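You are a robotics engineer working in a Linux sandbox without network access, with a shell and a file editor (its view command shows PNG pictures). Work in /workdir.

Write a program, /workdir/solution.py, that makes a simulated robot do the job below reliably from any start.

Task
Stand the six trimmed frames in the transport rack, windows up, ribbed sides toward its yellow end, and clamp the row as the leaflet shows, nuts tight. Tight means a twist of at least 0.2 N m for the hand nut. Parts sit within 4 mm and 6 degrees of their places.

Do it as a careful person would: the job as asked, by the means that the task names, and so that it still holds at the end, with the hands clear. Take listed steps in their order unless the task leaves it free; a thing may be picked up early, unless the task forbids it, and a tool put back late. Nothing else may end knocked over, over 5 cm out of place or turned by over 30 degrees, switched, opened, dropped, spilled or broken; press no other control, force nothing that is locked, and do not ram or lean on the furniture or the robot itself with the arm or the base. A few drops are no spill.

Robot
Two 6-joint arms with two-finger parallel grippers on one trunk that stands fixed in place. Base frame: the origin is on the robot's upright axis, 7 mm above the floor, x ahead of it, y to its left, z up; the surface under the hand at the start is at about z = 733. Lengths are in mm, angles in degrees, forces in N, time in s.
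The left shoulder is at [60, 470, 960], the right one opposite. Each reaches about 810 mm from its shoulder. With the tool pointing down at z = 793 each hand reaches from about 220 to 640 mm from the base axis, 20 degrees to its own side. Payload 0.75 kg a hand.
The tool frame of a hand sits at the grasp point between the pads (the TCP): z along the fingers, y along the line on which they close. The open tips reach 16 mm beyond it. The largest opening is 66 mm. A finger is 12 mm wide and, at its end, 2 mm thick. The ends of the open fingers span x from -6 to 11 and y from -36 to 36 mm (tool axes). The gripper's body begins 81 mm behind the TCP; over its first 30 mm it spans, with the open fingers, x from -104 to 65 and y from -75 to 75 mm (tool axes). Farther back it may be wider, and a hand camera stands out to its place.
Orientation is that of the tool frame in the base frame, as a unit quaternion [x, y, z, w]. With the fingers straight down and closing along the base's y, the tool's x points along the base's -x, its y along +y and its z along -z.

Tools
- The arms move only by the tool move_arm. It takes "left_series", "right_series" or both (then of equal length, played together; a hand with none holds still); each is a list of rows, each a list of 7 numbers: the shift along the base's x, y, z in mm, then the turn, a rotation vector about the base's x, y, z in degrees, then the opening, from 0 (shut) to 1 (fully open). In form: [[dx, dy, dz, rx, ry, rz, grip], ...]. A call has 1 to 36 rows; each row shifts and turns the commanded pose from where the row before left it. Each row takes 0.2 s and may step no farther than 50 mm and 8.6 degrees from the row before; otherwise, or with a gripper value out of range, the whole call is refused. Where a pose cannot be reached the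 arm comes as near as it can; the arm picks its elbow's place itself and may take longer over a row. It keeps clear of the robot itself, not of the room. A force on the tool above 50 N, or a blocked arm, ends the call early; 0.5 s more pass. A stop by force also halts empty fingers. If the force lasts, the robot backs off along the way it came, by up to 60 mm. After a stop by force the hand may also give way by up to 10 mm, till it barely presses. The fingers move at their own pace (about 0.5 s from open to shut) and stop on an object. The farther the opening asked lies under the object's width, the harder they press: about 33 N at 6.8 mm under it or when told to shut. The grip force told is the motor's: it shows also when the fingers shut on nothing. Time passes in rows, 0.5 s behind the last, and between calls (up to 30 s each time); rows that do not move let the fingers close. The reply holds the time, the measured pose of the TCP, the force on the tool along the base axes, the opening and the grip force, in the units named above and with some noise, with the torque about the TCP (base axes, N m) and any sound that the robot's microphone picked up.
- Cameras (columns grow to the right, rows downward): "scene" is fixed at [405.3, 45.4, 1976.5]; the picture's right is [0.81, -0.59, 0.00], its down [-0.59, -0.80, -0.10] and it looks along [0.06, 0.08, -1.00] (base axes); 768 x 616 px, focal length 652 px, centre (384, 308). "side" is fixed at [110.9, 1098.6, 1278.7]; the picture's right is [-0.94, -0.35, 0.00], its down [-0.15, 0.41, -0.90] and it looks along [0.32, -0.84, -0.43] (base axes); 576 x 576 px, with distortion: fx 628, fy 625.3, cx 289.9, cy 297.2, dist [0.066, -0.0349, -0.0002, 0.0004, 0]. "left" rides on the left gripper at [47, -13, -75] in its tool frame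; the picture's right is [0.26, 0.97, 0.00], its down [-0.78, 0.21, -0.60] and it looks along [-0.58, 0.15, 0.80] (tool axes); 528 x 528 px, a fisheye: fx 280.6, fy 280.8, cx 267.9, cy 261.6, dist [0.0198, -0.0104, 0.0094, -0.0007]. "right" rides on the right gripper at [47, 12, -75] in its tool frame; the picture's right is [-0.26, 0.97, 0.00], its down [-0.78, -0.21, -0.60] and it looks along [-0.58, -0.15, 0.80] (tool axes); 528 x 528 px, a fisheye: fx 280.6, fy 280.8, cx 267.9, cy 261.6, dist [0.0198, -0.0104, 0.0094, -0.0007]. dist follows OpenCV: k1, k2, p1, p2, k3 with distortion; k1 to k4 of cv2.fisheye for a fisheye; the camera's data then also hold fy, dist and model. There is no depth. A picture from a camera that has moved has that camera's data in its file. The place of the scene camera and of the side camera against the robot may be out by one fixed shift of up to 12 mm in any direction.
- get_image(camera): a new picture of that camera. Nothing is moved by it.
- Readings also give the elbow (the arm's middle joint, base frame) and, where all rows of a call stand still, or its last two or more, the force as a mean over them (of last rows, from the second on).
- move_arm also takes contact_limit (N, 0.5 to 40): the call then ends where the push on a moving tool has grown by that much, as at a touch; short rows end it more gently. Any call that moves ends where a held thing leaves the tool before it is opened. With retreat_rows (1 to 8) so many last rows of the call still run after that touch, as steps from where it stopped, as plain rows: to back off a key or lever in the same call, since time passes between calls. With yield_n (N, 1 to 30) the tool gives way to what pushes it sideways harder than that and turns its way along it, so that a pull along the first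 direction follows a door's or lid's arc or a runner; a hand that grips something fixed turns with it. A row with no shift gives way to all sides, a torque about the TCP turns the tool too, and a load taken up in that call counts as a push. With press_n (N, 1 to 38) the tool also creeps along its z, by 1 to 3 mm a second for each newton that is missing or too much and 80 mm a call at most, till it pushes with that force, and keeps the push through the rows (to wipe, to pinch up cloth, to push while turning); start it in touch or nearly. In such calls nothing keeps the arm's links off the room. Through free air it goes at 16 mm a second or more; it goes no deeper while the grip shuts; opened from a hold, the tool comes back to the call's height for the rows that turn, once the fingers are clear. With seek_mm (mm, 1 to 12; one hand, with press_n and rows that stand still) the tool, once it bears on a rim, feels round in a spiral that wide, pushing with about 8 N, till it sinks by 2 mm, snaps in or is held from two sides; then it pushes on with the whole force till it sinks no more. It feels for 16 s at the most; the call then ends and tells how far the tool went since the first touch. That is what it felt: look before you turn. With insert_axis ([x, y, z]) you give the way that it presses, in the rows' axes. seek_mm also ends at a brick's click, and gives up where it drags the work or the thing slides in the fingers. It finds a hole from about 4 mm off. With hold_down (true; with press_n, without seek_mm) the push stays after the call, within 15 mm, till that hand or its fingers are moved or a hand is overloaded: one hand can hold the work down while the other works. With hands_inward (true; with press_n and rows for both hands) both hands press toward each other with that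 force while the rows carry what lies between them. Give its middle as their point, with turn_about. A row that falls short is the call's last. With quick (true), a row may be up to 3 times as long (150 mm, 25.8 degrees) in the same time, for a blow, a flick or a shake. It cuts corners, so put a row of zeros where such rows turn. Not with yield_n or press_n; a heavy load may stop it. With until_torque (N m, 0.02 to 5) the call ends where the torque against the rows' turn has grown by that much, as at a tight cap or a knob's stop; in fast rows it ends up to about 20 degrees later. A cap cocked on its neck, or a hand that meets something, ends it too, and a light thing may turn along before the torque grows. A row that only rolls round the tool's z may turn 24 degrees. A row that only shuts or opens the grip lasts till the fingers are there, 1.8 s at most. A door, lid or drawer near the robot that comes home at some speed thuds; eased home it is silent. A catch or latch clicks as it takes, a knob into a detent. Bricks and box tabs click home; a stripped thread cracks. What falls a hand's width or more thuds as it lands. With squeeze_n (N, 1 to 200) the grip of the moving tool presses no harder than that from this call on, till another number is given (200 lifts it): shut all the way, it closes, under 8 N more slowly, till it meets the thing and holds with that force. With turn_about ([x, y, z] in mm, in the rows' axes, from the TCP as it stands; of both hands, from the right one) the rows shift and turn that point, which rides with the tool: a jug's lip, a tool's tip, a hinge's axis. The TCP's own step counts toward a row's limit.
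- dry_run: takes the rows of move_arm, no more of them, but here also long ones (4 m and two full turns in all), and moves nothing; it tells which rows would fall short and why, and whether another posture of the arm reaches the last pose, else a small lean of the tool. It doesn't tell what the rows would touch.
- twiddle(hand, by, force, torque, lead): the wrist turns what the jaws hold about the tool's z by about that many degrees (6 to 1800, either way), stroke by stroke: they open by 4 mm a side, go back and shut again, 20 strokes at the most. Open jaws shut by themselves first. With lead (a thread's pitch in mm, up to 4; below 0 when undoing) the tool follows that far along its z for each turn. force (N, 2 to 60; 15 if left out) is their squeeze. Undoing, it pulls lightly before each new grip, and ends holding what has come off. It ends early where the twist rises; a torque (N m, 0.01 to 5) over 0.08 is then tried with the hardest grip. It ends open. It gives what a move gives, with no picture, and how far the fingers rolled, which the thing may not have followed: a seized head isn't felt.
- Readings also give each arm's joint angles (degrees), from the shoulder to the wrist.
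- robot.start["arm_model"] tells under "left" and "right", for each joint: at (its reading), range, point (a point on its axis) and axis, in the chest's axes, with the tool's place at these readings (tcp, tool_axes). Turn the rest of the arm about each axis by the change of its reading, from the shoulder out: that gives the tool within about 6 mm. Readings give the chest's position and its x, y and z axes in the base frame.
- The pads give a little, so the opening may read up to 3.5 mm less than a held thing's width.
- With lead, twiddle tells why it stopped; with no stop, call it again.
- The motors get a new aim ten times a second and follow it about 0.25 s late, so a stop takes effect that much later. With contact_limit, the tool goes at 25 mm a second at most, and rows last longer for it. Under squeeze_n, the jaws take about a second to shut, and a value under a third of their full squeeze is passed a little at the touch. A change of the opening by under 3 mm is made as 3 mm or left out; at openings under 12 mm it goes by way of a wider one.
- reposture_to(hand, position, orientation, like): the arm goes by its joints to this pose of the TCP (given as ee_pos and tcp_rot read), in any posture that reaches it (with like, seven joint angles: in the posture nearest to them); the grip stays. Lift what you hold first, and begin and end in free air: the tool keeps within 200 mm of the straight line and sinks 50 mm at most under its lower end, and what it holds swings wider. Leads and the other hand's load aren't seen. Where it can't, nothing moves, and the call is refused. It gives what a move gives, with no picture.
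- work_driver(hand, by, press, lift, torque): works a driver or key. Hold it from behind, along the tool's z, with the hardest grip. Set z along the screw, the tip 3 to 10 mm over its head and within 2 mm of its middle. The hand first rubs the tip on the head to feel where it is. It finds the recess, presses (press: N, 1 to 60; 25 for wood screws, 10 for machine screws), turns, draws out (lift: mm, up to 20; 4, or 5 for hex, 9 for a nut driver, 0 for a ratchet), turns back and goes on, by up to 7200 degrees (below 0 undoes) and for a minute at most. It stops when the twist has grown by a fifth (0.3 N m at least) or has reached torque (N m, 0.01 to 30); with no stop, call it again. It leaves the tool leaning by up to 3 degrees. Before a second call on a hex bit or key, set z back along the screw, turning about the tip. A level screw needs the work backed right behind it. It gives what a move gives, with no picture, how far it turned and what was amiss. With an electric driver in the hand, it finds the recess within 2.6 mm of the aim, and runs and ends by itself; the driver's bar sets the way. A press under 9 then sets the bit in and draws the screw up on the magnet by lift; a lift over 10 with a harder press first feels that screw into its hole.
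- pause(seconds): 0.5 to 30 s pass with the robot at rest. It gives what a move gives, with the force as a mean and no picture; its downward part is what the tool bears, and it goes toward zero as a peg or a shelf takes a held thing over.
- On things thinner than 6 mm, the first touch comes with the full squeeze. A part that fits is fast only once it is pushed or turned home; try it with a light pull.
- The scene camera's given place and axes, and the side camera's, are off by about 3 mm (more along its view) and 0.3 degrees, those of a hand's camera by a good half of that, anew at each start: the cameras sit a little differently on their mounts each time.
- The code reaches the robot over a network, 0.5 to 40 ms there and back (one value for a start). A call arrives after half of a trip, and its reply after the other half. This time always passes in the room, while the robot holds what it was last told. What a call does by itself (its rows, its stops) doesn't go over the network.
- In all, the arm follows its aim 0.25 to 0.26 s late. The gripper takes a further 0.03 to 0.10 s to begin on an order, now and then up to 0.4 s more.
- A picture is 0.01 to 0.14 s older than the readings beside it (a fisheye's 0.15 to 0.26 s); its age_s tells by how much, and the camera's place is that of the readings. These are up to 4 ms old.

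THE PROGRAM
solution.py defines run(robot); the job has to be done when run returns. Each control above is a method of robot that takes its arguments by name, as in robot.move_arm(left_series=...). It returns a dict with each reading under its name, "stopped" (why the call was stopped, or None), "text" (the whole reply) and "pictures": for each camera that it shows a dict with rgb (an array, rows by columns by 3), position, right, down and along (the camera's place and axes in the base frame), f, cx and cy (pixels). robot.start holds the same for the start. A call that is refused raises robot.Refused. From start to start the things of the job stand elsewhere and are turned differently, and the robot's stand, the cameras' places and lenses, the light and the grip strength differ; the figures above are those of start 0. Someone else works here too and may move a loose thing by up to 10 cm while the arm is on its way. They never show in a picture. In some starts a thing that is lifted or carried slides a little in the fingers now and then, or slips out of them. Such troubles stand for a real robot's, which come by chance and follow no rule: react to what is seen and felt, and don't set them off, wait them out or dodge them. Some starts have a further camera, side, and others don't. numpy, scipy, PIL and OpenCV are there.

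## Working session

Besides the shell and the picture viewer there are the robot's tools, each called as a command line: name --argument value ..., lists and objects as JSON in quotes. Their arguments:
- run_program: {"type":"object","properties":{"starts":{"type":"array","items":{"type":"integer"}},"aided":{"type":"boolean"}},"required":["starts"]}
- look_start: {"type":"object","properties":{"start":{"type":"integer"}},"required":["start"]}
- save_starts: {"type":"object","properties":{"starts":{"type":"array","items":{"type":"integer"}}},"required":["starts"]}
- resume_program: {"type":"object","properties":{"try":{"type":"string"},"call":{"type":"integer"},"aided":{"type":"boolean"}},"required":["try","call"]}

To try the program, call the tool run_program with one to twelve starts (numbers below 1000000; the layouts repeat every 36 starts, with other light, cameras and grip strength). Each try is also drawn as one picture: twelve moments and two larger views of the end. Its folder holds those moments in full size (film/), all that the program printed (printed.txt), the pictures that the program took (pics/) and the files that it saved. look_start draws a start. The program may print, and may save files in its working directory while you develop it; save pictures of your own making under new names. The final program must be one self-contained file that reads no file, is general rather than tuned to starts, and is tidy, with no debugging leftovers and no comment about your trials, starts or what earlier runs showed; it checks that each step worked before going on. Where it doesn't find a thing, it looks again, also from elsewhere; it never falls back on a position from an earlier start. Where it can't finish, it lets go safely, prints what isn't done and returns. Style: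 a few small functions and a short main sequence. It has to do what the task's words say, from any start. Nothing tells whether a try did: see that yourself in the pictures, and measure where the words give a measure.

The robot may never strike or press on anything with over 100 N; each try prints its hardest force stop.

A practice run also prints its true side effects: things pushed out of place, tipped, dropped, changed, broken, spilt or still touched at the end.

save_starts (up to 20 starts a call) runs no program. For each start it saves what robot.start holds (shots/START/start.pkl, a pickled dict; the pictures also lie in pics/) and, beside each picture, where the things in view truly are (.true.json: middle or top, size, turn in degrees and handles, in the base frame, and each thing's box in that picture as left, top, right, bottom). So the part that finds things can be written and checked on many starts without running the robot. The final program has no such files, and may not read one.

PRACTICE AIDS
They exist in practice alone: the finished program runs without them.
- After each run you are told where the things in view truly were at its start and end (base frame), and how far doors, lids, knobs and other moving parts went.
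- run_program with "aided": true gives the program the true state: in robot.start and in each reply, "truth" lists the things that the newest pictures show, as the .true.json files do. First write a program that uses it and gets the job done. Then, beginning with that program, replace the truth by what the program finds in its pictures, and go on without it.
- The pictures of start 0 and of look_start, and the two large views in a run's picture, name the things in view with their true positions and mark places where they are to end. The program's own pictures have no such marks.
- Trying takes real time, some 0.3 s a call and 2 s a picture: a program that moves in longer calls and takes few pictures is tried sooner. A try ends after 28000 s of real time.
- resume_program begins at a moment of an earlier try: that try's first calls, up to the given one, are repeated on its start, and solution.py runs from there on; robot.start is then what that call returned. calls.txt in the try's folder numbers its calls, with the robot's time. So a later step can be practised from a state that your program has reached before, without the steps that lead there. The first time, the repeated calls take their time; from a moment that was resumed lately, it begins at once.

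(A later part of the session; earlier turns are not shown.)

run_program --starts '[408,413,414,415,418,419,421,423,424,426]'

```text
start 408: the program ran to its end; ended at 2702 s after 1458 calls; force stops 0; side effects: none; picture: runs/032_start408/film.png
truly, at the start (base frame, mm): transport rack middle [555.0, 1.0, 832.0], turned -97.0 degrees; trimmed frame middle [594.0, 255.0, 812.0], turned 4.0 degrees; trimmed frame middle [659.0, 329.0, 812.0], turned 167.0 degrees; trimmed frame middle [587.0, 417.0, 812.0], turned -7.0 degrees; trimmed frame middle [632.0, 510.0, 812.0], turned 162.0 degrees; trimmed frame middle [395.0, -297.0, 755.0], turned -95.0 degrees; trimmed frame middle [647.0, -332.0, 755.0], turned 2.0 degrees; foam pad middle [423.0, 179.0, 782.0], turned 3.0 degrees; spacer tube middle [412.0, 498.0, 826.0], turned -83.0 degrees; foam pad middle [409.0, -34.0, 782.0], turned -13.0 degrees; spacer tube middle [419.0, 439.0, 826.0], turned -83.0 degrees; hold-down bar middle [327.0, 81.0, 745.0], turned -92.0 degrees; hand nut middle [432.0, 580.0, 745.0], turned 68.0 degrees; hand nut middle [453.0, 317.0, 745.0], turned 55.0 degrees; peg board middle [416.0, 469.0, 757.0], turned -83.0 degrees
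truly, at the end (base frame, mm): transport rack middle [540.0, -1.0, 832.0], turned -98.0 degrees; trimmed frame middle [550.0, 103.0, 825.0], turned -8.0 degrees; trimmed frame middle [544.0, 62.0, 825.0], turned -9.0 degrees; trimmed frame middle [538.0, 20.0, 825.0], turned -8.0 degrees; trimmed frame middle [532.0, -22.0, 825.0], turned -8.0 degrees; trimmed frame middle [526.0, -63.0, 825.0], turned -9.0 degrees; trimmed frame middle [519.0, -104.0, 825.0], turned -9.0 degrees; foam pad middle [561.0, 136.0, 795.0], turned 82.0 degrees; spacer tube middle [515.0, -167.0, 829.0], turned -76.0 degrees; foam pad middle [519.0, -138.0, 795.0], turned -98.0 degrees; spacer tube middle [565.0, 165.0, 829.0], turned -107.0 degrees; hold-down bar middle [540.0, -1.0, 909.0], turned -99.0 degrees; hand nut middle [516.0, -167.0, 925.0], turned -88.0 degrees; hand nut middle [565.0, 165.0, 925.0], turned 48.0 degrees; spacer block middle [424.0, -807.0, 763.0], turned -97.0 degrees
The row is clamped.

start 413: the program ran to its end; ended at 1041 s after 625 calls; force stops 0; side effects: none; picture: runs/032_start413/film.png
truly, at the start (base frame, mm): transport rack middle [561.0, 67.0, 843.0], turned -97.0 degrees; trimmed frame middle [498.0, 311.0, 823.0], turned 5.0 degrees; trimmed frame middle [575.0, 373.0, 823.0], turned -179.0 degrees; trimmed frame middle [568.0, 446.0, 823.0], turned -2.0 degrees; trimmed frame middle [566.0, 537.0, 823.0], turned -172.0 degrees; trimmed frame middle [386.0, -390.0, 766.0], turned -108.0 degrees; trimmed frame middle [672.0, -322.0, 766.0], turned -46.0 degrees; foam pad middle [375.0, 180.0, 793.0], turned 1.0 degrees; spacer tube middle [301.0, 459.0, 836.0], turned -79.0 degrees; foam pad middle [398.0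, -108.0, 793.0], turned 4.0 degrees; spacer tube middle [312.0, 400.0, 836.0], turned -79.0 degrees; hold-down bar middle [313.0, -12.0, 756.0], turned 88.0 degrees; hand nut middle [322.0, 243.0, 756.0], turned 85.0 degrees; hand nut middle [334.0, 555.0, 756.0], turned -99.0 degrees; peg board middle [306.0, 430.0, 768.0], turned -79.0 degrees
truly, at the end (base frame, mm): transport rack middle [561.0, 67.0, 843.0], turned -97.0 degrees; trimmed frame middle [489.0, 246.0, 777.0], turned -125.0 degrees; trimmed frame middle [571.0, 382.0, 823.0], turned 169.0 degrees; trimmed frame middle [568.0, 446.0, 823.0], turned -2.0 degrees; trimmed frame middle [566.0, 537.0, 823.0], turned -172.0 degrees; trimmed frame middle [386.0, -390.0, 766.0], turned -108.0 degrees; trimmed frame middle [672.0, -322.0, 766.0], turned -46.0 degrees; foam pad middle [319.0, 176.0, 774.0], turned -139.0 degrees; spacer tube middle [301.0, 459.0, 836.0], turned -79.0 degrees; foam pad middle [398.0, -108.0, 793.0], turned 4.0 degrees; spacer tube middle [312.0, 400.0, 836.0], turned -79.0 degrees; hold-down bar middle [313.0, -12.0, 756.0], turned 88.0 degrees; hand nut middle [322.0, 242.0, 756.0], turned 85.0 degrees; hand nut middle [334.0, 555.0, 756.0], turned -99.0 degrees; spacer block middle [510.0, -780.0, 774.0], turned -89.0 degrees; peg board middle [306.0, 430.0, 768.0], turned -79.0 degrees
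Trouble: a frame is not where it should be
Trouble: a pad is not to be seen
Trouble: a pad is not to be seen
Trouble: a pad is not to be seen
Trouble: a pad is not to be seen
Trouble: a pad is not to be seen
Trouble: a pad is not to be seen
Trouble: a pad is not to be seen
Trouble: a pad is not to be seen
Trouble: a pad is not to be seen
Not done: a frame is not in place, a frame is not in place, a frame is not in place, a frame is not in place, a frame is not in place, a frame is not in place, a pad is not in place, a pad is not in place, a tube is not in place, a tube is not in place, a bar is not in place, a nut is not in place, a nut is not in place, the nuts are not tight.

start 414: the program ran to its end; ended at 8663 s after 4504 calls; force stops 0; side effects: none; picture: runs/032_start414/film.png
truly, at the start (base frame, mm): transport rack middle [483.0, -93.0, 834.0], turned -101.0 degrees; trimmed frame middle [589.0, 147.0, 814.0], turned -9.0 degrees; trimmed frame middle [548.0, 222.0, 814.0], turned 169.0 degrees; trimmed frame middle [584.0, 302.0, 814.0], turned -14.0 degrees; trimmed frame middle [684.0, 380.0, 814.0], turned 149.0 degrees; trimmed frame middle [316.0, -364.0, 757.0], turned -5.0 degrees; trimmed frame middle [576.0, -501.0, 757.0], turned -22.0 degrees; foam pad middle [389.0, 92.0, 784.0], turned -12.0 degrees; spacer tube middle [413.0, 370.0, 827.0], turned -119.0 degrees; foam pad middle [343.0, -107.0, 784.0], turned -14.0 degrees; spacer tube middle [384.0, 317.0, 827.0], turned -119.0 degrees; hold-down bar middle [310.0, 68.0, 747.0], turned 83.0 degrees; hand nut middle [518.0, 465.0, 747.0], turned 174.0 degrees; hand nut middle [653.0, 68.0, 747.0], turned 145.0 degrees; red knob middle [563.0, 780.0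, 749.0], turned -101.0 degrees; brown sample box left front ear middle [535.0, 965.0, 740.0], turned to -0.0 degrees (shut 90.0, open 0.0)
truly, at the end (base frame, mm): transport rack middle [477.0, -103.0, 834.0], turned -96.0 degrees; trimmed frame middle [481.0, 5.0, 828.0], turned -6.0 degrees; trimmed frame middle [477.0, -33.0, 828.0], turned -6.0 degrees; trimmed frame middle [473.0, -72.0, 829.0], turned -6.0 degrees; trimmed frame middle [470.0, -111.0, 829.0], turned -6.0 degrees; trimmed frame middle [466.0, -150.0, 829.0], turned -6.0 degrees; trimmed frame middle [459.0, -191.0, 831.0], turned -5.0 degrees; foam pad middle [491.0, 35.0, 797.0], turned 84.0 degrees; spacer tube middle [460.0, -269.0, 830.0], turned -28.0 degrees; foam pad middle [464.0, -243.0, 797.0], turned -96.0 degrees; spacer tube middle [494.0, 64.0, 830.0], turned -153.0 degrees; hold-down bar middle [476.0, -102.0, 911.0], turned -96.0 degrees; hand nut middle [494.0, 64.0, 926.0], turned 114.0 degrees; hand nut middle [459.0, -270.0, 927.0], turned -82.0 degrees; spacer block middle [310.0, -901.0, 765.0], turned -101.0 degrees
truly, parts that move: brown sample box left front ear turns from 90 (shut) to 0 (open) degrees: -0 at the start, -0 to -0 on the way, -0 at the end
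Trouble: a bar does not go in
Trouble: a bar does not go in
Trouble: a bar does not go in
Trouble: a bar does not go in
Trouble: a bar does not go in
Trouble: a bar does not go in
The row is clamped.

start 415: the program ran to its end; ended at 1031 s after 616 calls; force stops 0; side effects: none; picture: runs/032_start415/film.png
truly, at the start (base frame, mm): transport rack middle [563.0, -15.0, 828.0], turned -72.0 degrees; trimmed frame middle [454.0, 205.0, 808.0], turned 18.0 degrees; trimmed frame middle [441.0, 272.0, 808.0], turned -167.0 degrees; trimmed frame middle [419.0, 331.0, 808.0], turned 12.0 degrees; trimmed frame middle [455.0, 423.0, 808.0], turned -173.0 degrees; trimmed frame middle [481.0, -390.0, 751.0], turned -52.0 degrees; trimmed frame middle [702.0, -364.0, 751.0], turned 96.0 degrees; foam pad middle [398.0, 35.0, 778.0], turned 10.0 degrees; spacer tube middle [217.0, 316.0, 821.0], turned -83.0 degrees; foam pad middle [410.0, -170.0, 778.0], turned 4.0 degrees; spacer tube middle [224.0, 257.0, 821.0], turned -83.0 degrees; hold-down bar middle [310.0, -53.0, 741.0], turned -80.0 degrees; hand nut middle [246.0, 411.0, 741.0], turned 2.0 degrees; hand nut middle [280.0, 172.0, 741.0], turned 131.0 degrees; peg board middle [221.0, 286.0, 753.0], turned -83.0 degrees
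truly, at the end (base frame, mm): transport rack middle [563.0, -15.0, 828.0], turned -72.0 degrees; trimmed frame middle [481.0, 86.0, 833.0], turned 37.0 degrees; trimmed frame middle [441.0, 272.0, 808.0], turned -167.0 degrees; trimmed frame middle [419.0, 331.0, 808.0], turned 12.0 degrees; trimmed frame middle [455.0, 423.0, 808.0], turned -173.0 degrees; trimmed frame middle [481.0, -390.0, 751.0], turned -52.0 degrees; trimmed frame middle [702.0, -364.0, 751.0], turned 96.0 degrees; foam pad middle [347.0, 26.0, 752.0], turned 10.0 degrees; spacer tube middle [217.0, 316.0, 821.0], turned -83.0 degrees; foam pad middle [410.0, -170.0, 778.0], turned 4.0 degrees; spacer tube middle [224.0, 257.0, 821.0], turned -83.0 degrees; hold-down bar middle [310.0, -53.0, 741.0], turned -80.0 degrees; hand nut middle [246.0, 411.0, 741.0], turned 2.0 degrees; hand nut middle [280.0, 172.0, 741.0], turned 131.0 degrees; white cog middle [309.0, 797.0, 743.0], turned 104.0 degrees
Trouble: a frame is not where it should be
Trouble: a pad is not to be seen
Trouble: a pad is not to be seen
Trouble: a frame is not to be seen
Trouble: a pad is not to be seen
Trouble: a frame is not to be seen
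Trouble: a pad is not to be seen
Trouble: a pad is not to be seen
Trouble: a pad is not to be seen
Trouble: a pad is not to be seen
Not done: a frame is not in place, a frame is not in place, a frame is not in place, a frame is not in place, a frame is not in place, a frame is not in place, a pad is not in place, a pad is not in place, a tube is not in place, a tube is not in place, a bar is not in place, a nut is not in place, a nut is not in place, the nuts are not tight.

start 418: the program crashed; ended at 671 s after 489 calls; force stops 0; side effects: none; picture: runs/032_start418/film.png
truly, at the start (base frame, mm): transport rack middle [550.0, -13.0, 838.0], turned -78.0 degrees; trimmed frame middle [456.0, 202.0, 818.0], turned 8.0 degrees; trimmed frame middle [475.0, 273.0, 818.0], turned -168.0 degrees; trimmed frame middle [436.0, 338.0, 818.0], turned 12.0 degrees; trimmed frame middle [488.0, 450.0, 818.0], turned -145.0 degrees; trimmed frame middle [479.0, -457.0, 761.0], turned -59.0 degrees; trimmed frame middle [693.0, -325.0, 761.0], turned 91.0 degrees; foam pad middle [364.0, 40.0, 788.0], turned 7.0 degrees; spacer tube middle [267.0, 380.0, 832.0], turned -91.0 degrees; foam pad middle [434.0, -204.0, 788.0], turned 2.0 degrees; spacer tube middle [266.0, 320.0, 832.0], turned -91.0 degrees; hold-down bar middle [319.0, -86.0, 751.0], turned -82.0 degrees; hand nut middle [284.0, 187.0, 751.0], turned -1.0 degrees; hand nut middle [246.0, 243.0, 751.0], turned 77.0 degrees; peg board middle [267.0, 350.0, 763.0], turned -91.0 degrees
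truly, at the end (base frame, mm): transport rack middle [550.0, -13.0, 838.0], turned -78.0 degrees; trimmed frame middle [522.0, 89.0, 831.0], turned 12.0 degrees; trimmed frame middle [328.0, 886.0, 821.0], turned -111.0 degrees; trimmed frame middle [436.0, 338.0, 818.0], turned 12.0 degrees; trimmed frame middle [488.0, 450.0, 818.0], turned -145.0 degrees; trimmed frame middle [479.0, -457.0, 761.0], turned -59.0 degrees; trimmed frame middle [693.0, -325.0, 761.0], turned 91.0 degrees; foam pad middle [364.0, 40.0, 788.0], turned 7.0 degrees; spacer tube middle [267.0, 380.0, 832.0], turned -91.0 degrees; foam pad middle [434.0, -204.0, 788.0], turned 2.0 degrees; spacer tube middle [266.0, 320.0, 832.0], turned -91.0 degrees; hold-down bar middle [319.0, -86.0, 751.0], turned -82.0 degrees; hand nut middle [284.0, 187.0, 751.0], turned -1.0 degrees; hand nut middle [246.0, 243.0, 751.0], turned 77.0 degrees; spacer block middle [695.0, -857.0, 769.0], turned -77.0 degrees
Trouble: a frame is not where it should be
Trouble: a frame is not where it should be
Trouble: stopped in row 2 (right hand): the arm was blocked; the commanded pose is now the measured one
Trouble: a tube is not to be seen
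Trouble: a tube is not to be seen
Traceback (most recent call last):
  File "solution.py", line 1727, in run
    look_around(world)
    ~~~~~~~~~~~^^^^^^^
  File "solution.py", line 1672, in look_around
    find_things(world, shots, STOCK, empty_seats(world)[:1])
    ~~~~~~~~~~~^^^^^^^^^^^^^^^^^^^^^^^^^^^^^^^^^^^^^^^^^^^^^
  File "solution.py", line 886, in find_things
    evidence = Evidence(shots)
  File "solution.py", line 772, in __init__
    rim = np.vstack([patch[:, 0, ::-1] for patch in patches if cv2.contourArea(patch) > 1000])
ValueError: need at least one array to concatenate

start 419: the program ran to its end; ended at 2780 s after 1458 calls; force stops 0; side effects: row frame is still touched; picture: runs/032_start419/film.png
truly, at the start (base frame, mm): transport rack middle [540.0, -116.0, 826.0], turned -99.0 degrees; trimmed frame middle [561.0, 137.0, 806.0], turned -10.0 degrees; trimmed frame middle [595.0, 203.0, 806.0], turned 160.0 degrees; trimmed frame middle [590.0, 275.0, 806.0], turned -13.0 degrees; trimmed frame middle [576.0, 344.0, 806.0], turned 169.0 degrees; trimmed frame middle [295.0, -419.0, 749.0], turned -94.0 degrees; trimmed frame middle [517.0, -514.0, 749.0], turned 76.0 degrees; foam pad middle [380.0, 38.0, 776.0], turned -17.0 degrees; spacer tube middle [392.0, 329.0, 819.0], turned -104.0 degrees; foam pad middle [364.0, -175.0, 776.0], turned 1.0 degrees; spacer tube middle [377.0, 271.0, 819.0], turned -104.0 degrees; hold-down bar middle [310.0, -8.0, 739.0], turned -103.0 degrees; hand nut middle [622.0, 438.0, 739.0], turned -138.0 degrees; hand nut middle [424.0, 167.0, 739.0], turned -113.0 degrees; red knob middle [600.0, 766.0, 741.0], turned -103.0 degrees; brown sample box left front ear middle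 [579.0, 951.0, 732.0], turned to -0.0 degrees (shut 90.0, open 0.0)
truly, at the end (base frame, mm): transport rack middle [540.0, -116.0, 826.0], turned -99.0 degrees; trimmed frame middle [551.0, -11.0, 819.0], turned -9.0 degrees; trimmed frame middle [531.0, -135.0, 819.0], turned -10.0 degrees; trimmed frame middle [220.0, 43.0, 791.0], turned -93.0 degrees; trimmed frame middle [263.0, 46.0, 809.0], turned 86.0 degrees; trimmed frame middle [517.0, -218.0, 819.0], turned -10.0 degrees; trimmed frame middle [524.0, -177.0, 819.0], turned -9.0 degrees; foam pad middle [561.0, 21.0, 789.0], turned 81.0 degrees; spacer tube middle [513.0, -282.0, 822.0], turned -92.0 degrees; foam pad middle [518.0, -253.0, 789.0], turned -100.0 degrees; spacer tube middle [567.0, 49.0, 822.0], turned 167.0 degrees; hold-down bar middle [313.0, -9.0, 739.0], turned -102.0 degrees; hand nut middle [622.0, 438.0, 739.0], turned -138.0 degrees; hand nut middle [424.0, 167.0, 739.0], turned -113.0 degrees; spacer block middle [286.0, -904.0, 757.0], turned -103.0 degrees
truly, parts that move: brown sample box left front ear turns from 90 (shut) to 0 (open) degrees: -0 at the start, -0 to -0 on the way, -0 at the end
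Trouble: a frame is not where it should be
Trouble: a frame is not where it should be
Trouble: a frame is not where it should be
Trouble: a bar is not to be seen
Trouble: a bar is not to be seen
Trouble: a bar is not where it should be
Trouble: a bar is not to be seen
Trouble: a bar is not where it should be
Trouble: a bar is not to be seen
Trouble: a bar is not to be seen
Not done: a bar is not in place, a nut is not in place, a nut is not in place, the nuts are not tight.

start 421: the program ran to its end; ended at 2787 s after 1528 calls; force stops 1, the hardest at 50 N; side effects: none; picture: runs/032_start421/film.png
truly, at the start (base frame, mm): transport rack middle [545.0, 20.0, 840.0], turned -83.0 degrees; trimmed frame middle [519.0, 261.0, 820.0], turned -5.0 degrees; trimmed frame middle [511.0, 353.0, 820.0], turned -173.0 degrees; trimmed frame middle [502.0, 415.0, 820.0], turned 8.0 degrees; trimmed frame middle [467.0, 493.0, 820.0], turned 178.0 degrees; trimmed frame middle [430.0, -364.0, 763.0], turned 93.0 degrees; trimmed frame middle [727.0, -298.0, 763.0], turned -102.0 degrees; foam pad middle [388.0, 103.0, 790.0], turned 2.0 degrees; spacer tube middle [327.0, 400.0, 833.0], turned -81.0 degrees; foam pad middle [393.0, -89.0, 790.0], turned 6.0 degrees; spacer tube middle [336.0, 341.0, 833.0], turned -81.0 degrees; hold-down bar middle [316.0, 49.0, 753.0], turned -91.0 degrees; hand nut middle [274.0, 270.0, 753.0], turned 43.0 degrees; hand nut middle [261.0, 544.0, 753.0], turned -146.0 degrees; peg board middle [331.0, 370.0, 765.0], turned -81.0 degrees
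truly, at the end (base frame, mm): transport rack middle [545.0, 20.0, 840.0], turned -82.0 degrees; trimmed frame middle [522.0, 123.0, 833.0], turned 9.0 degrees; trimmed frame middle [528.0, 81.0, 833.0], turned 9.0 degrees; trimmed frame middle [534.0, 39.0, 833.0], turned 8.0 degrees; trimmed frame middle [542.0, -2.0, 833.0], turned 8.0 degrees; trimmed frame middle [554.0, -85.0, 833.0], turned 8.0 degrees; trimmed frame middle [547.0, -43.0, 833.0], turned 8.0 degrees; foam pad middle [525.0, 158.0, 803.0], turned 99.0 degrees; spacer tube middle [570.0, -146.0, 836.0], turned 136.0 degrees; foam pad middle [566.0, -118.0, 803.0], turned -82.0 degrees; spacer tube middle [521.0, 186.0, 836.0], turned -100.0 degrees; hold-down bar middle [545.0, 20.0, 916.0], turned -82.0 degrees; hand nut middle [521.0, 186.0, 932.0], turned 25.0 degrees; hand nut middle [569.0, -146.0, 932.0], turned 32.0 degrees; red knob middle [332.0, 868.0, 755.0], turned -84.0 degrees
Trouble: stopped in row 2 (right hand): the force on the tool passed its limit at 50 N (the readings are from after the stop); the commanded pose is now the measured one
The row is clamped.

start 423: the program ran to its end; ended at 2981 s after 1586 calls; force stops 0; side effects: none; picture: runs/032_start423/film.png
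truly, at the start (base frame, mm): transport rack middle [489.0, 10.0, 832.0], turned -78.0 degrees; trimmed frame middle [478.0, 252.0, 813.0], turned 10.0 degrees; trimmed frame middle [461.0, 307.0, 813.0], turned -167.0 degrees; trimmed frame middle [464.0, 392.0, 813.0], turned 4.0 degrees; trimmed frame middle [512.0, 506.0, 813.0], turned -144.0 degrees; trimmed frame middle [457.0, -330.0, 756.0], turned -76.0 degrees; trimmed frame middle [735.0, -241.0, 756.0], turned -166.0 degrees; foam pad middle [346.0, 91.0, 783.0], turned 11.0 degrees; spacer tube middle [254.0, 290.0, 826.0], turned -55.0 degrees; foam pad middle [387.0, -115.0, 783.0], turned 11.0 degrees; spacer tube middle [288.0, 241.0, 826.0], turned -55.0 degrees; hold-down bar middle [320.0, -35.0, 746.0], turned -77.0 degrees; hand nut middle [278.0, 421.0, 746.0], turned 14.0 degrees; hand nut middle [222.0, 437.0, 746.0], turned 118.0 degrees; peg board middle [271.0, 266.0, 758.0], turned -55.0 degrees; leaflet middle [747.0, 109.0, 870.0], turned -84.0 degrees
truly, at the end (base frame, mm): transport rack middle [487.0, 10.0, 832.0], turned -78.0 degrees; trimmed frame middle [460.0, 112.0, 826.0], turned 12.0 degrees; trimmed frame middle [469.0, 70.0, 826.0], turned 12.0 degrees; trimmed frame middle [477.0, 29.0, 826.0], turned 12.0 degrees; trimmed frame middle [486.0, -12.0, 826.0], turned 11.0 degrees; trimmed frame middle [493.0, -53.0, 826.0], turned 12.0 degrees; trimmed frame middle [503.0, -93.0, 826.0], turned 11.0 degrees; foam pad middle [459.0, 146.0, 796.0], turned 102.0 degrees; spacer tube middle [522.0, -154.0, 829.0], turned 2.0 degrees; foam pad middle [514.0, -126.0, 796.0], turned -79.0 degrees; spacer tube middle [454.0, 175.0, 829.0], turned -44.0 degrees; hold-down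 bar middle [488.0, 10.0, 909.0], turned -79.0 degrees; hand nut middle [454.0, 175.0, 925.0], turned -85.0 degrees; hand nut middle [521.0, -154.0, 925.0], turned 159.0 degrees; red knob middle [239.0, 834.0, 748.0], turned -79.0 degrees
truly, parts that move: brown sample box inner wall turns from 90 (shut) to 0 (open) degrees: -0 at the start, -0 to -0 on the way, -0 at the end
Trouble: stopped in row 9 (right hand): the held thing left the tool; the commanded pose is now the measured one
The row is clamped.

start 424: the program ran to its end; ended at 2818 s after 1516 calls; force stops 0; side effects: none; picture: runs/032_start424/film.png
truly, at the start (base frame, mm): transport rack middle [545.0, -41.0, 840.0], turned -90.0 degrees; trimmed frame middle [524.0, 215.0, 820.0], turned -4.0 degrees; trimmed frame middle [560.0, 282.0, 820.0], turned 170.0 degrees; trimmed frame middle [556.0, 354.0, 820.0], turned -6.0 degrees; trimmed frame middle [552.0, 449.0, 820.0], turned -162.0 degrees; trimmed frame middle [383.0, -409.0, 763.0], turned -96.0 degrees; trimmed frame middle [676.0, -408.0, 763.0], turned 155.0 degrees; foam pad middle [386.0, 102.0, 790.0], turned -18.0 degrees; spacer tube middle [355.0, 446.0, 833.0], turned -73.0 degrees; foam pad middle [373.0, -168.0, 790.0], turned -18.0 degrees; spacer tube middle [373.0, 388.0, 833.0], turned -73.0 degrees; hold-down bar middle [297.0, -40.0, 753.0], turned -92.0 degrees; hand nut middle [352.0, 251.0, 753.0], turned -11.0 degrees; hand nut middle [418.0, 284.0, 753.0], turned -122.0 degrees; peg board middle [364.0, 417.0, 765.0], turned -73.0 degrees
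truly, at the end (base frame, mm): transport rack middle [543.0, -38.0, 840.0], turned -91.0 degrees; trimmed frame middle [536.0, 67.0, 833.0], turned 0.0 degrees; trimmed frame middle [537.0, 24.0, 833.0], turned -1.0 degrees; trimmed frame middle [537.0, -17.0, 833.0], turned -1.0 degrees; trimmed frame middle [536.0, -59.0, 833.0], turned -1.0 degrees; trimmed frame middle [534.0, -142.0, 833.0], turned -1.0 degrees; trimmed frame middle [536.0, -101.0, 833.0], turned -1.0 degrees; foam pad middle [544.0, 101.0, 803.0], turned 90.0 degrees; spacer tube middle [541.0, -206.0, 836.0], turned 171.0 degrees; foam pad middle [542.0, -177.0, 803.0], turned -91.0 degrees; spacer tube middle [546.0, 130.0, 836.0], turned -100.0 degrees; hold-down bar middle [543.0, -38.0, 917.0], turned -91.0 degrees; hand nut middle [540.0, -206.0, 933.0], turned -92.0 degrees; hand nut middle [545.0, 130.0, 932.0], turned 145.0 degrees; spacer block middle [434.0, -866.0, 771.0], turned -94.0 degrees
The row is clamped.

start 426: the program ran to its end; ended at 2336 s after 1250 calls; force stops 0; side effects: none; picture: runs/032_start426/film.png
truly, at the start (base frame, mm): transport rack middle [540.0, 69.0, 833.0], turned -65.0 degrees; trimmed frame middle [456.0, 298.0, 813.0], turned 11.0 degrees; trimmed frame middle [459.0, 370.0, 813.0], turned -170.0 degrees; trimmed frame middle [448.0, 436.0, 813.0], turned 14.0 degrees; trimmed frame middle [477.0, 529.0, 813.0], turned -161.0 degrees; trimmed frame middle [414.0, -281.0, 756.0], turned 101.0 degrees; trimmed frame middle [712.0, -325.0, 756.0], turned 135.0 degrees; foam pad middle [338.0, 139.0, 783.0], turned 10.0 degrees; spacer tube middle [250.0, 383.0, 826.0], turned -69.0 degrees; foam pad middle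 [379.0, -60.0, 783.0], turned 5.0 degrees; spacer tube middle [272.0, 326.0, 826.0], turned -69.0 degrees; hold-down bar middle [298.0, 14.0, 746.0], turned -85.0 degrees; hand nut middle [295.0, 263.0, 746.0], turned 106.0 degrees; hand nut middle [277.0, 581.0, 746.0], turned -102.0 degrees; peg board middle [261.0, 354.0, 758.0], turned -69.0 degrees; leaflet middle [801.0, 120.0, 870.0], turned -83.0 degrees
truly, at the end (base frame, mm): transport rack middle [540.0, 69.0, 833.0], turned -65.0 degrees; trimmed frame middle [489.0, 161.0, 826.0], turned 25.0 degrees; trimmed frame middle [508.0, 123.0, 826.0], turned 25.0 degrees; trimmed frame middle [525.0, 84.0, 826.0], turned 25.0 degrees; trimmed frame middle [543.0, 48.0, 826.0], turned 25.0 degrees; trimmed frame middle [560.0, 9.0, 826.0], turned 25.0 degrees; trimmed frame middle [578.0, -28.0, 826.0], turned 25.0 degrees; foam pad middle [483.0, 200.0, 807.0], turned 120.0 degrees; spacer tube middle [250.0, 383.0, 826.0], turned -69.0 degrees; foam pad middle [379.0, -60.0, 783.0], turned 5.0 degrees; spacer tube middle [272.0, 326.0, 826.0], turned -69.0 degrees; hold-down bar middle [298.0, 14.0, 746.0], turned -85.0 degrees; hand nut middle [295.0, 263.0, 746.0], turned 106.0 degrees; hand nut middle [277.0, 581.0, 746.0], turned -102.0 degrees
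Trouble: a pad does not sit in its place
Trouble: no pad can be taken to its place as it lies
Trouble: no pad can be taken to its place as it lies
Trouble: no pad can be taken to its place as it lies
Trouble: no pad can be taken to its place as it lies
Trouble: no pad can be taken to its place as it lies
Trouble: no pad can be taken to its place as it lies
Trouble: no pad can be taken to its place as it lies
Trouble: no pad can be taken to its place as it lies
Trouble: no pad can be taken to its place as it lies
Not done: a pad is not in place, a pad is not in place, a tube is not in place, a tube is not in place, a bar is not in place, a nut is not in place, a nut is not in place, the nuts are not tight.
```

```bash
cd /workdir; ls runs/032_start413 runs/032_start413/film; ls runs/032_start413/pics | grep png | head -50 | tr '\n' ' '; grep -n get_image runs/032_start413/calls.txt | head -45 | tail -25 | tr '\n' ';'
```

```text
runs/032_start413:
calls.txt
film
film.png
pics
printed.txt
solution.py

runs/032_start413/film:
00_0s.png
01_35s.png
02_98s.png
03_143s.png
04_203s.png
05_292s.png
06_376s.png
07_514s.png
08_691s.png
09_821s.png
10_914s.png
11_1041s.png
000_left.png 000_right.png 000_scene.png 000_side.png 006_scene.png 009_left.png 012_right.png 015_left.png 017_right.png 021_left.png 023_right.png 027_left.png 029_right.png 032_left.png 035_right.png 038_left.png 040_right.png 044_left.png 046_right.png 050_left.png 052_right.png 056_left.png 058_right.png 061_left.png 064_right.png 068_left.png 073_left.png 081_left.png 090_left.png 099_right.png 105_right.png 107_left.png 127_left.png 133_left.png 138_left.png 142_right.png 147_right.png 150_left.png 158_scene.png 161_left.png 163_right.png 166_left.png 168_right.png 172_left.png 174_right.png 177_left.png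 179_right.png 182_left.png 184_right.png 188_left.png 55:55 58.5 s get_image;58:58 91.9 s get_image;62:62 98.9 s get_image;68:68 112.5 s get_image;75:75 123.7 s get_image;82:82 145.1 s get_image;87:87 155.1 s get_image;89:89 156.1 s get_image;106:106 185.0 s get_image;111:111 193.4 s get_image;115:115 204.5 s get_image;119:119 211.8 s get_image;123:123 221.9 s get_image;126:126 228.6 s get_image;133:133 248.5 s get_image;136:136 253.3 s get_image;138:138 254.4 s get_image;141:141 258.2 s get_image;143:143 259.3 s get_image;146:146 264.1 s get_image;148:148 265.2 s get_image;151:151 268.4 s get_image;153:153 269.5 s get_image;156:156 273.1 s get_image;158:158 274.1 s get_image;
```

View /workdir/runs/032_start413/film.png

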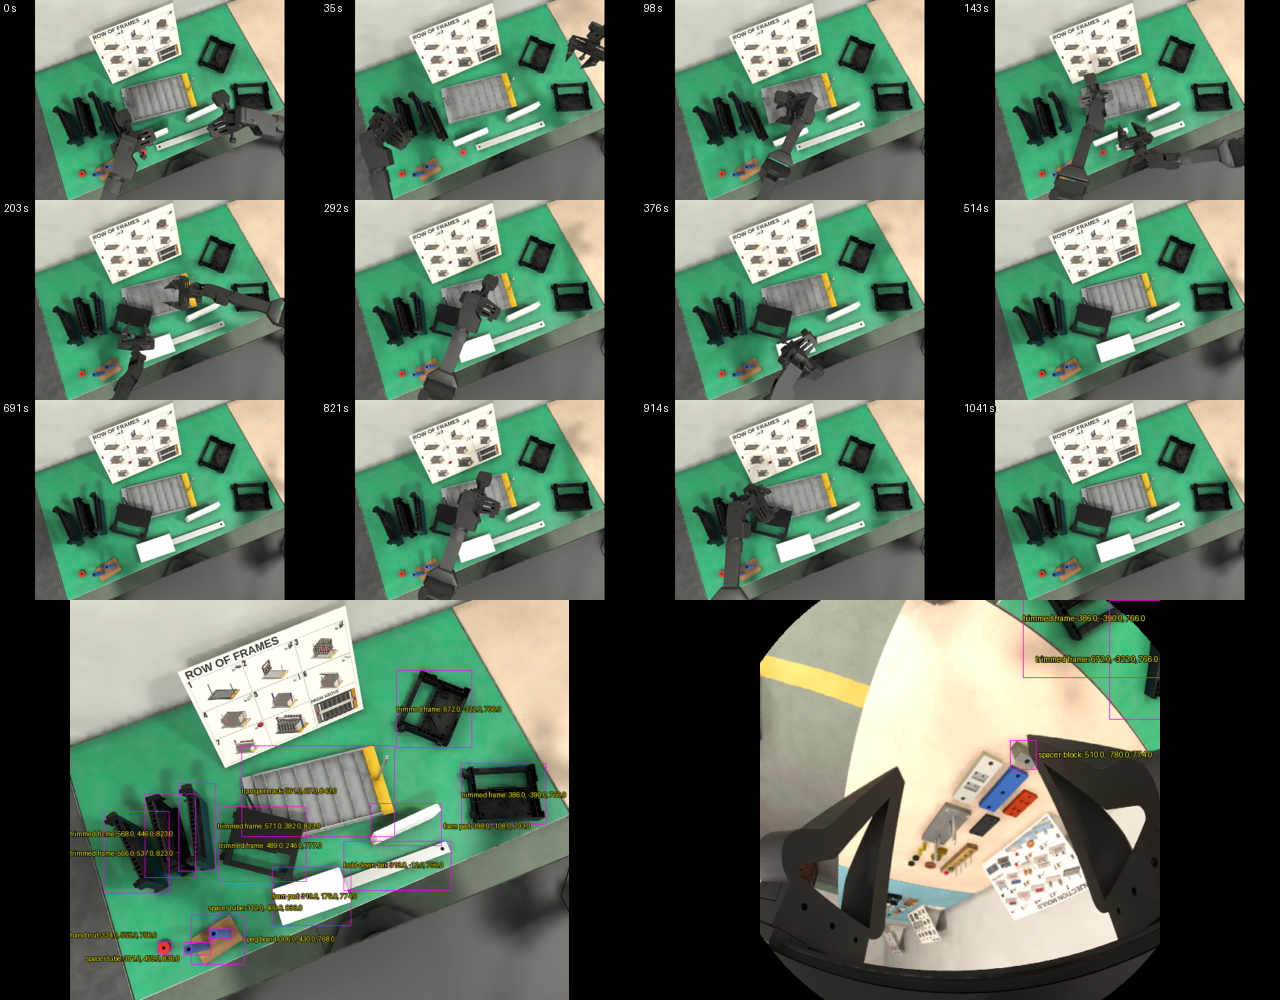

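```bash
cd /workdir && cat > dev/ps.py <<'E'
import sys,glob,cv2,numpy as np,os
r,a,b=sys.argv[1],int(sys.argv[2]),int(sys.argv[3]); S=int(os.environ.get('S',400)); C=int(os.environ.get('C',4))
F=sorted((f for f in glob.glob(f'/workdir/runs/{r}/pics/*.png') if a<=int(os.path.basename(f).split('_')[0])<=b),key=lambda f:int(os.path.basename(f).split('_')[0]))
ims=[]
for f in F:
    im=cv2.resize((255*(cv2.imread(f)/255)**.6).astype(np.uint8),(S,S),interpolation=cv2.INTER_AREA); cv2.putText(im,os.path.basename(f)[:-4],(4,16),0,.55,(0,255,255),2); ims.append(im)
ims+=[0*ims[0]]*(-len(ims)%C)
cv2.imwrite('/tmp/m.png',np.vstack([np.hstack(ims[i:i+C]) for i in range(0,len(ims),C)])); print(len(F))
E
python3 dev/ps.py 032_start413 66 150; sed -n 55,135p runs/032_start413/calls.txt | awk '{printf "%s:%s:%s ",$1,$2,substr($4,1,1)}'; cat runs/032_start413/pics/081_left.json
```

```text
13
55:58.5:g 56:90.9:m 57:91.9:p 58:91.9:g 59:94.7:m 60:97.8:m 61:98.8:p 62:98.9:g 63:103.3:m 64:105.9:m 65:110.3:m 66:111.4:m 67:112.5:p 68:112.5:g 69:114.7:m 70:117.0:m 71:118.2:m 72:119.7:m 73:122.7:m 74:123.7:p 75:123.7:g 76:128.4:m 77:132.7:m 78:135.7:m 79:142.7:m 80:144.0:m 81:145.0:p 82:145.1:g 83:147.3:m 84:152.3:m 85:154.0:m 86:155.0:p 87:155.1:g 88:156.1:p 89:156.1:g 90:160.9:m 91:162.0:m 92:163.2:m 93:164.3:m 94:165.4:m 95:166.6:m 96:167.7:m 97:169.4:m 98:171.0:m 99:172.5:m 100:175.7:m 101:178.0:m 102:181.1:m 103:182.4:m 104:184.0:m 105:185.0:p 106:185.0:g 107:188.1:m 108:191.0:m 109:192.3:m 110:193.4:p 111:193.4:g 112:200.5:m 113:203.4:m 114:204.5:p 115:204.5:g 116:207.6:m 117:210.8:m 118:211.8:p 119:211.8:g 120:218.3:m 121:220.8:m 122:221.8:p 123:221.9:g 124:227.5:m 125:228.5:p 126:228.6:g 127:236.3:m 128:238.2:m 129:244.6:m 130:246.3:m 131:247.4:m 132:248.4:p 133:248.5:g 134:252.3:m 135:253.3:p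 {"position": [406.2, 303.2, 966.3], "right": [-0.318, 0.9439, -0.0892], "down": [0.3834, 0.214, 0.8984], "along": [0.8671, 0.2515, -0.43], "f": 280.6, "cx": 267.9, "cy": 261.6, "fy": 280.8, "dist": [0.0198, -0.0104, 0.0094, -0.0007], "model": "fisheye", "age_s": 0.226}
```

View /tmp/m.png

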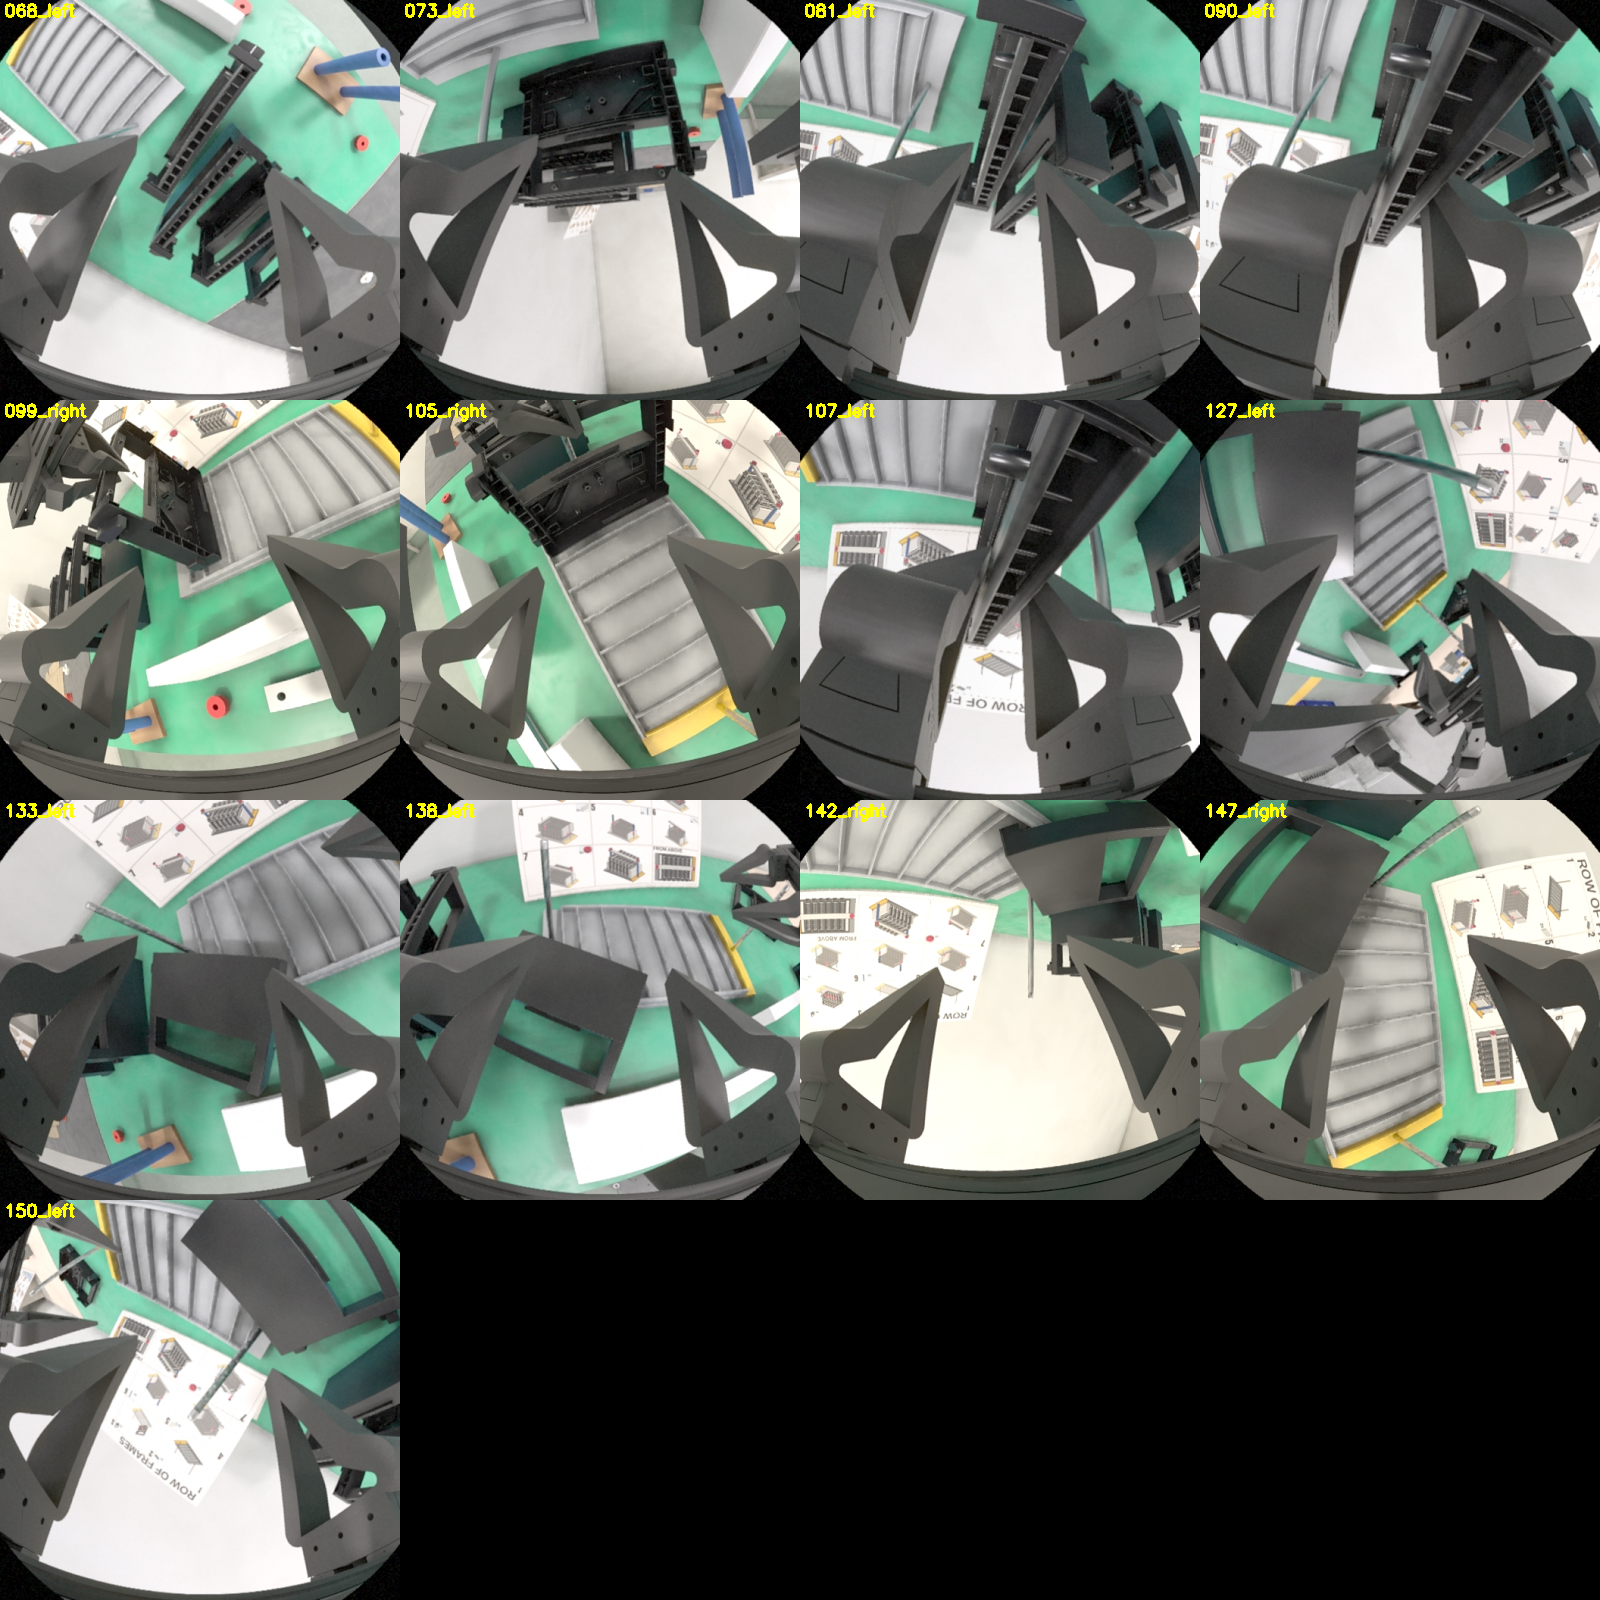

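```bash
cd /workdir && S=330 C=5 python3 dev/ps.py 032_start415 66 140 && cp /tmp/m.png /tmp/m1.png && S=330 C=5 python3 dev/ps.py 032_start418 66 215 && python3 -c "
import cv2,numpy as np
cv2.imwrite('/tmp/m.png',np.vstack([cv2.imread('/tmp/m1.png'),cv2.imread('/tmp/m.png')])[:1980])"
```

```text
12
23
```

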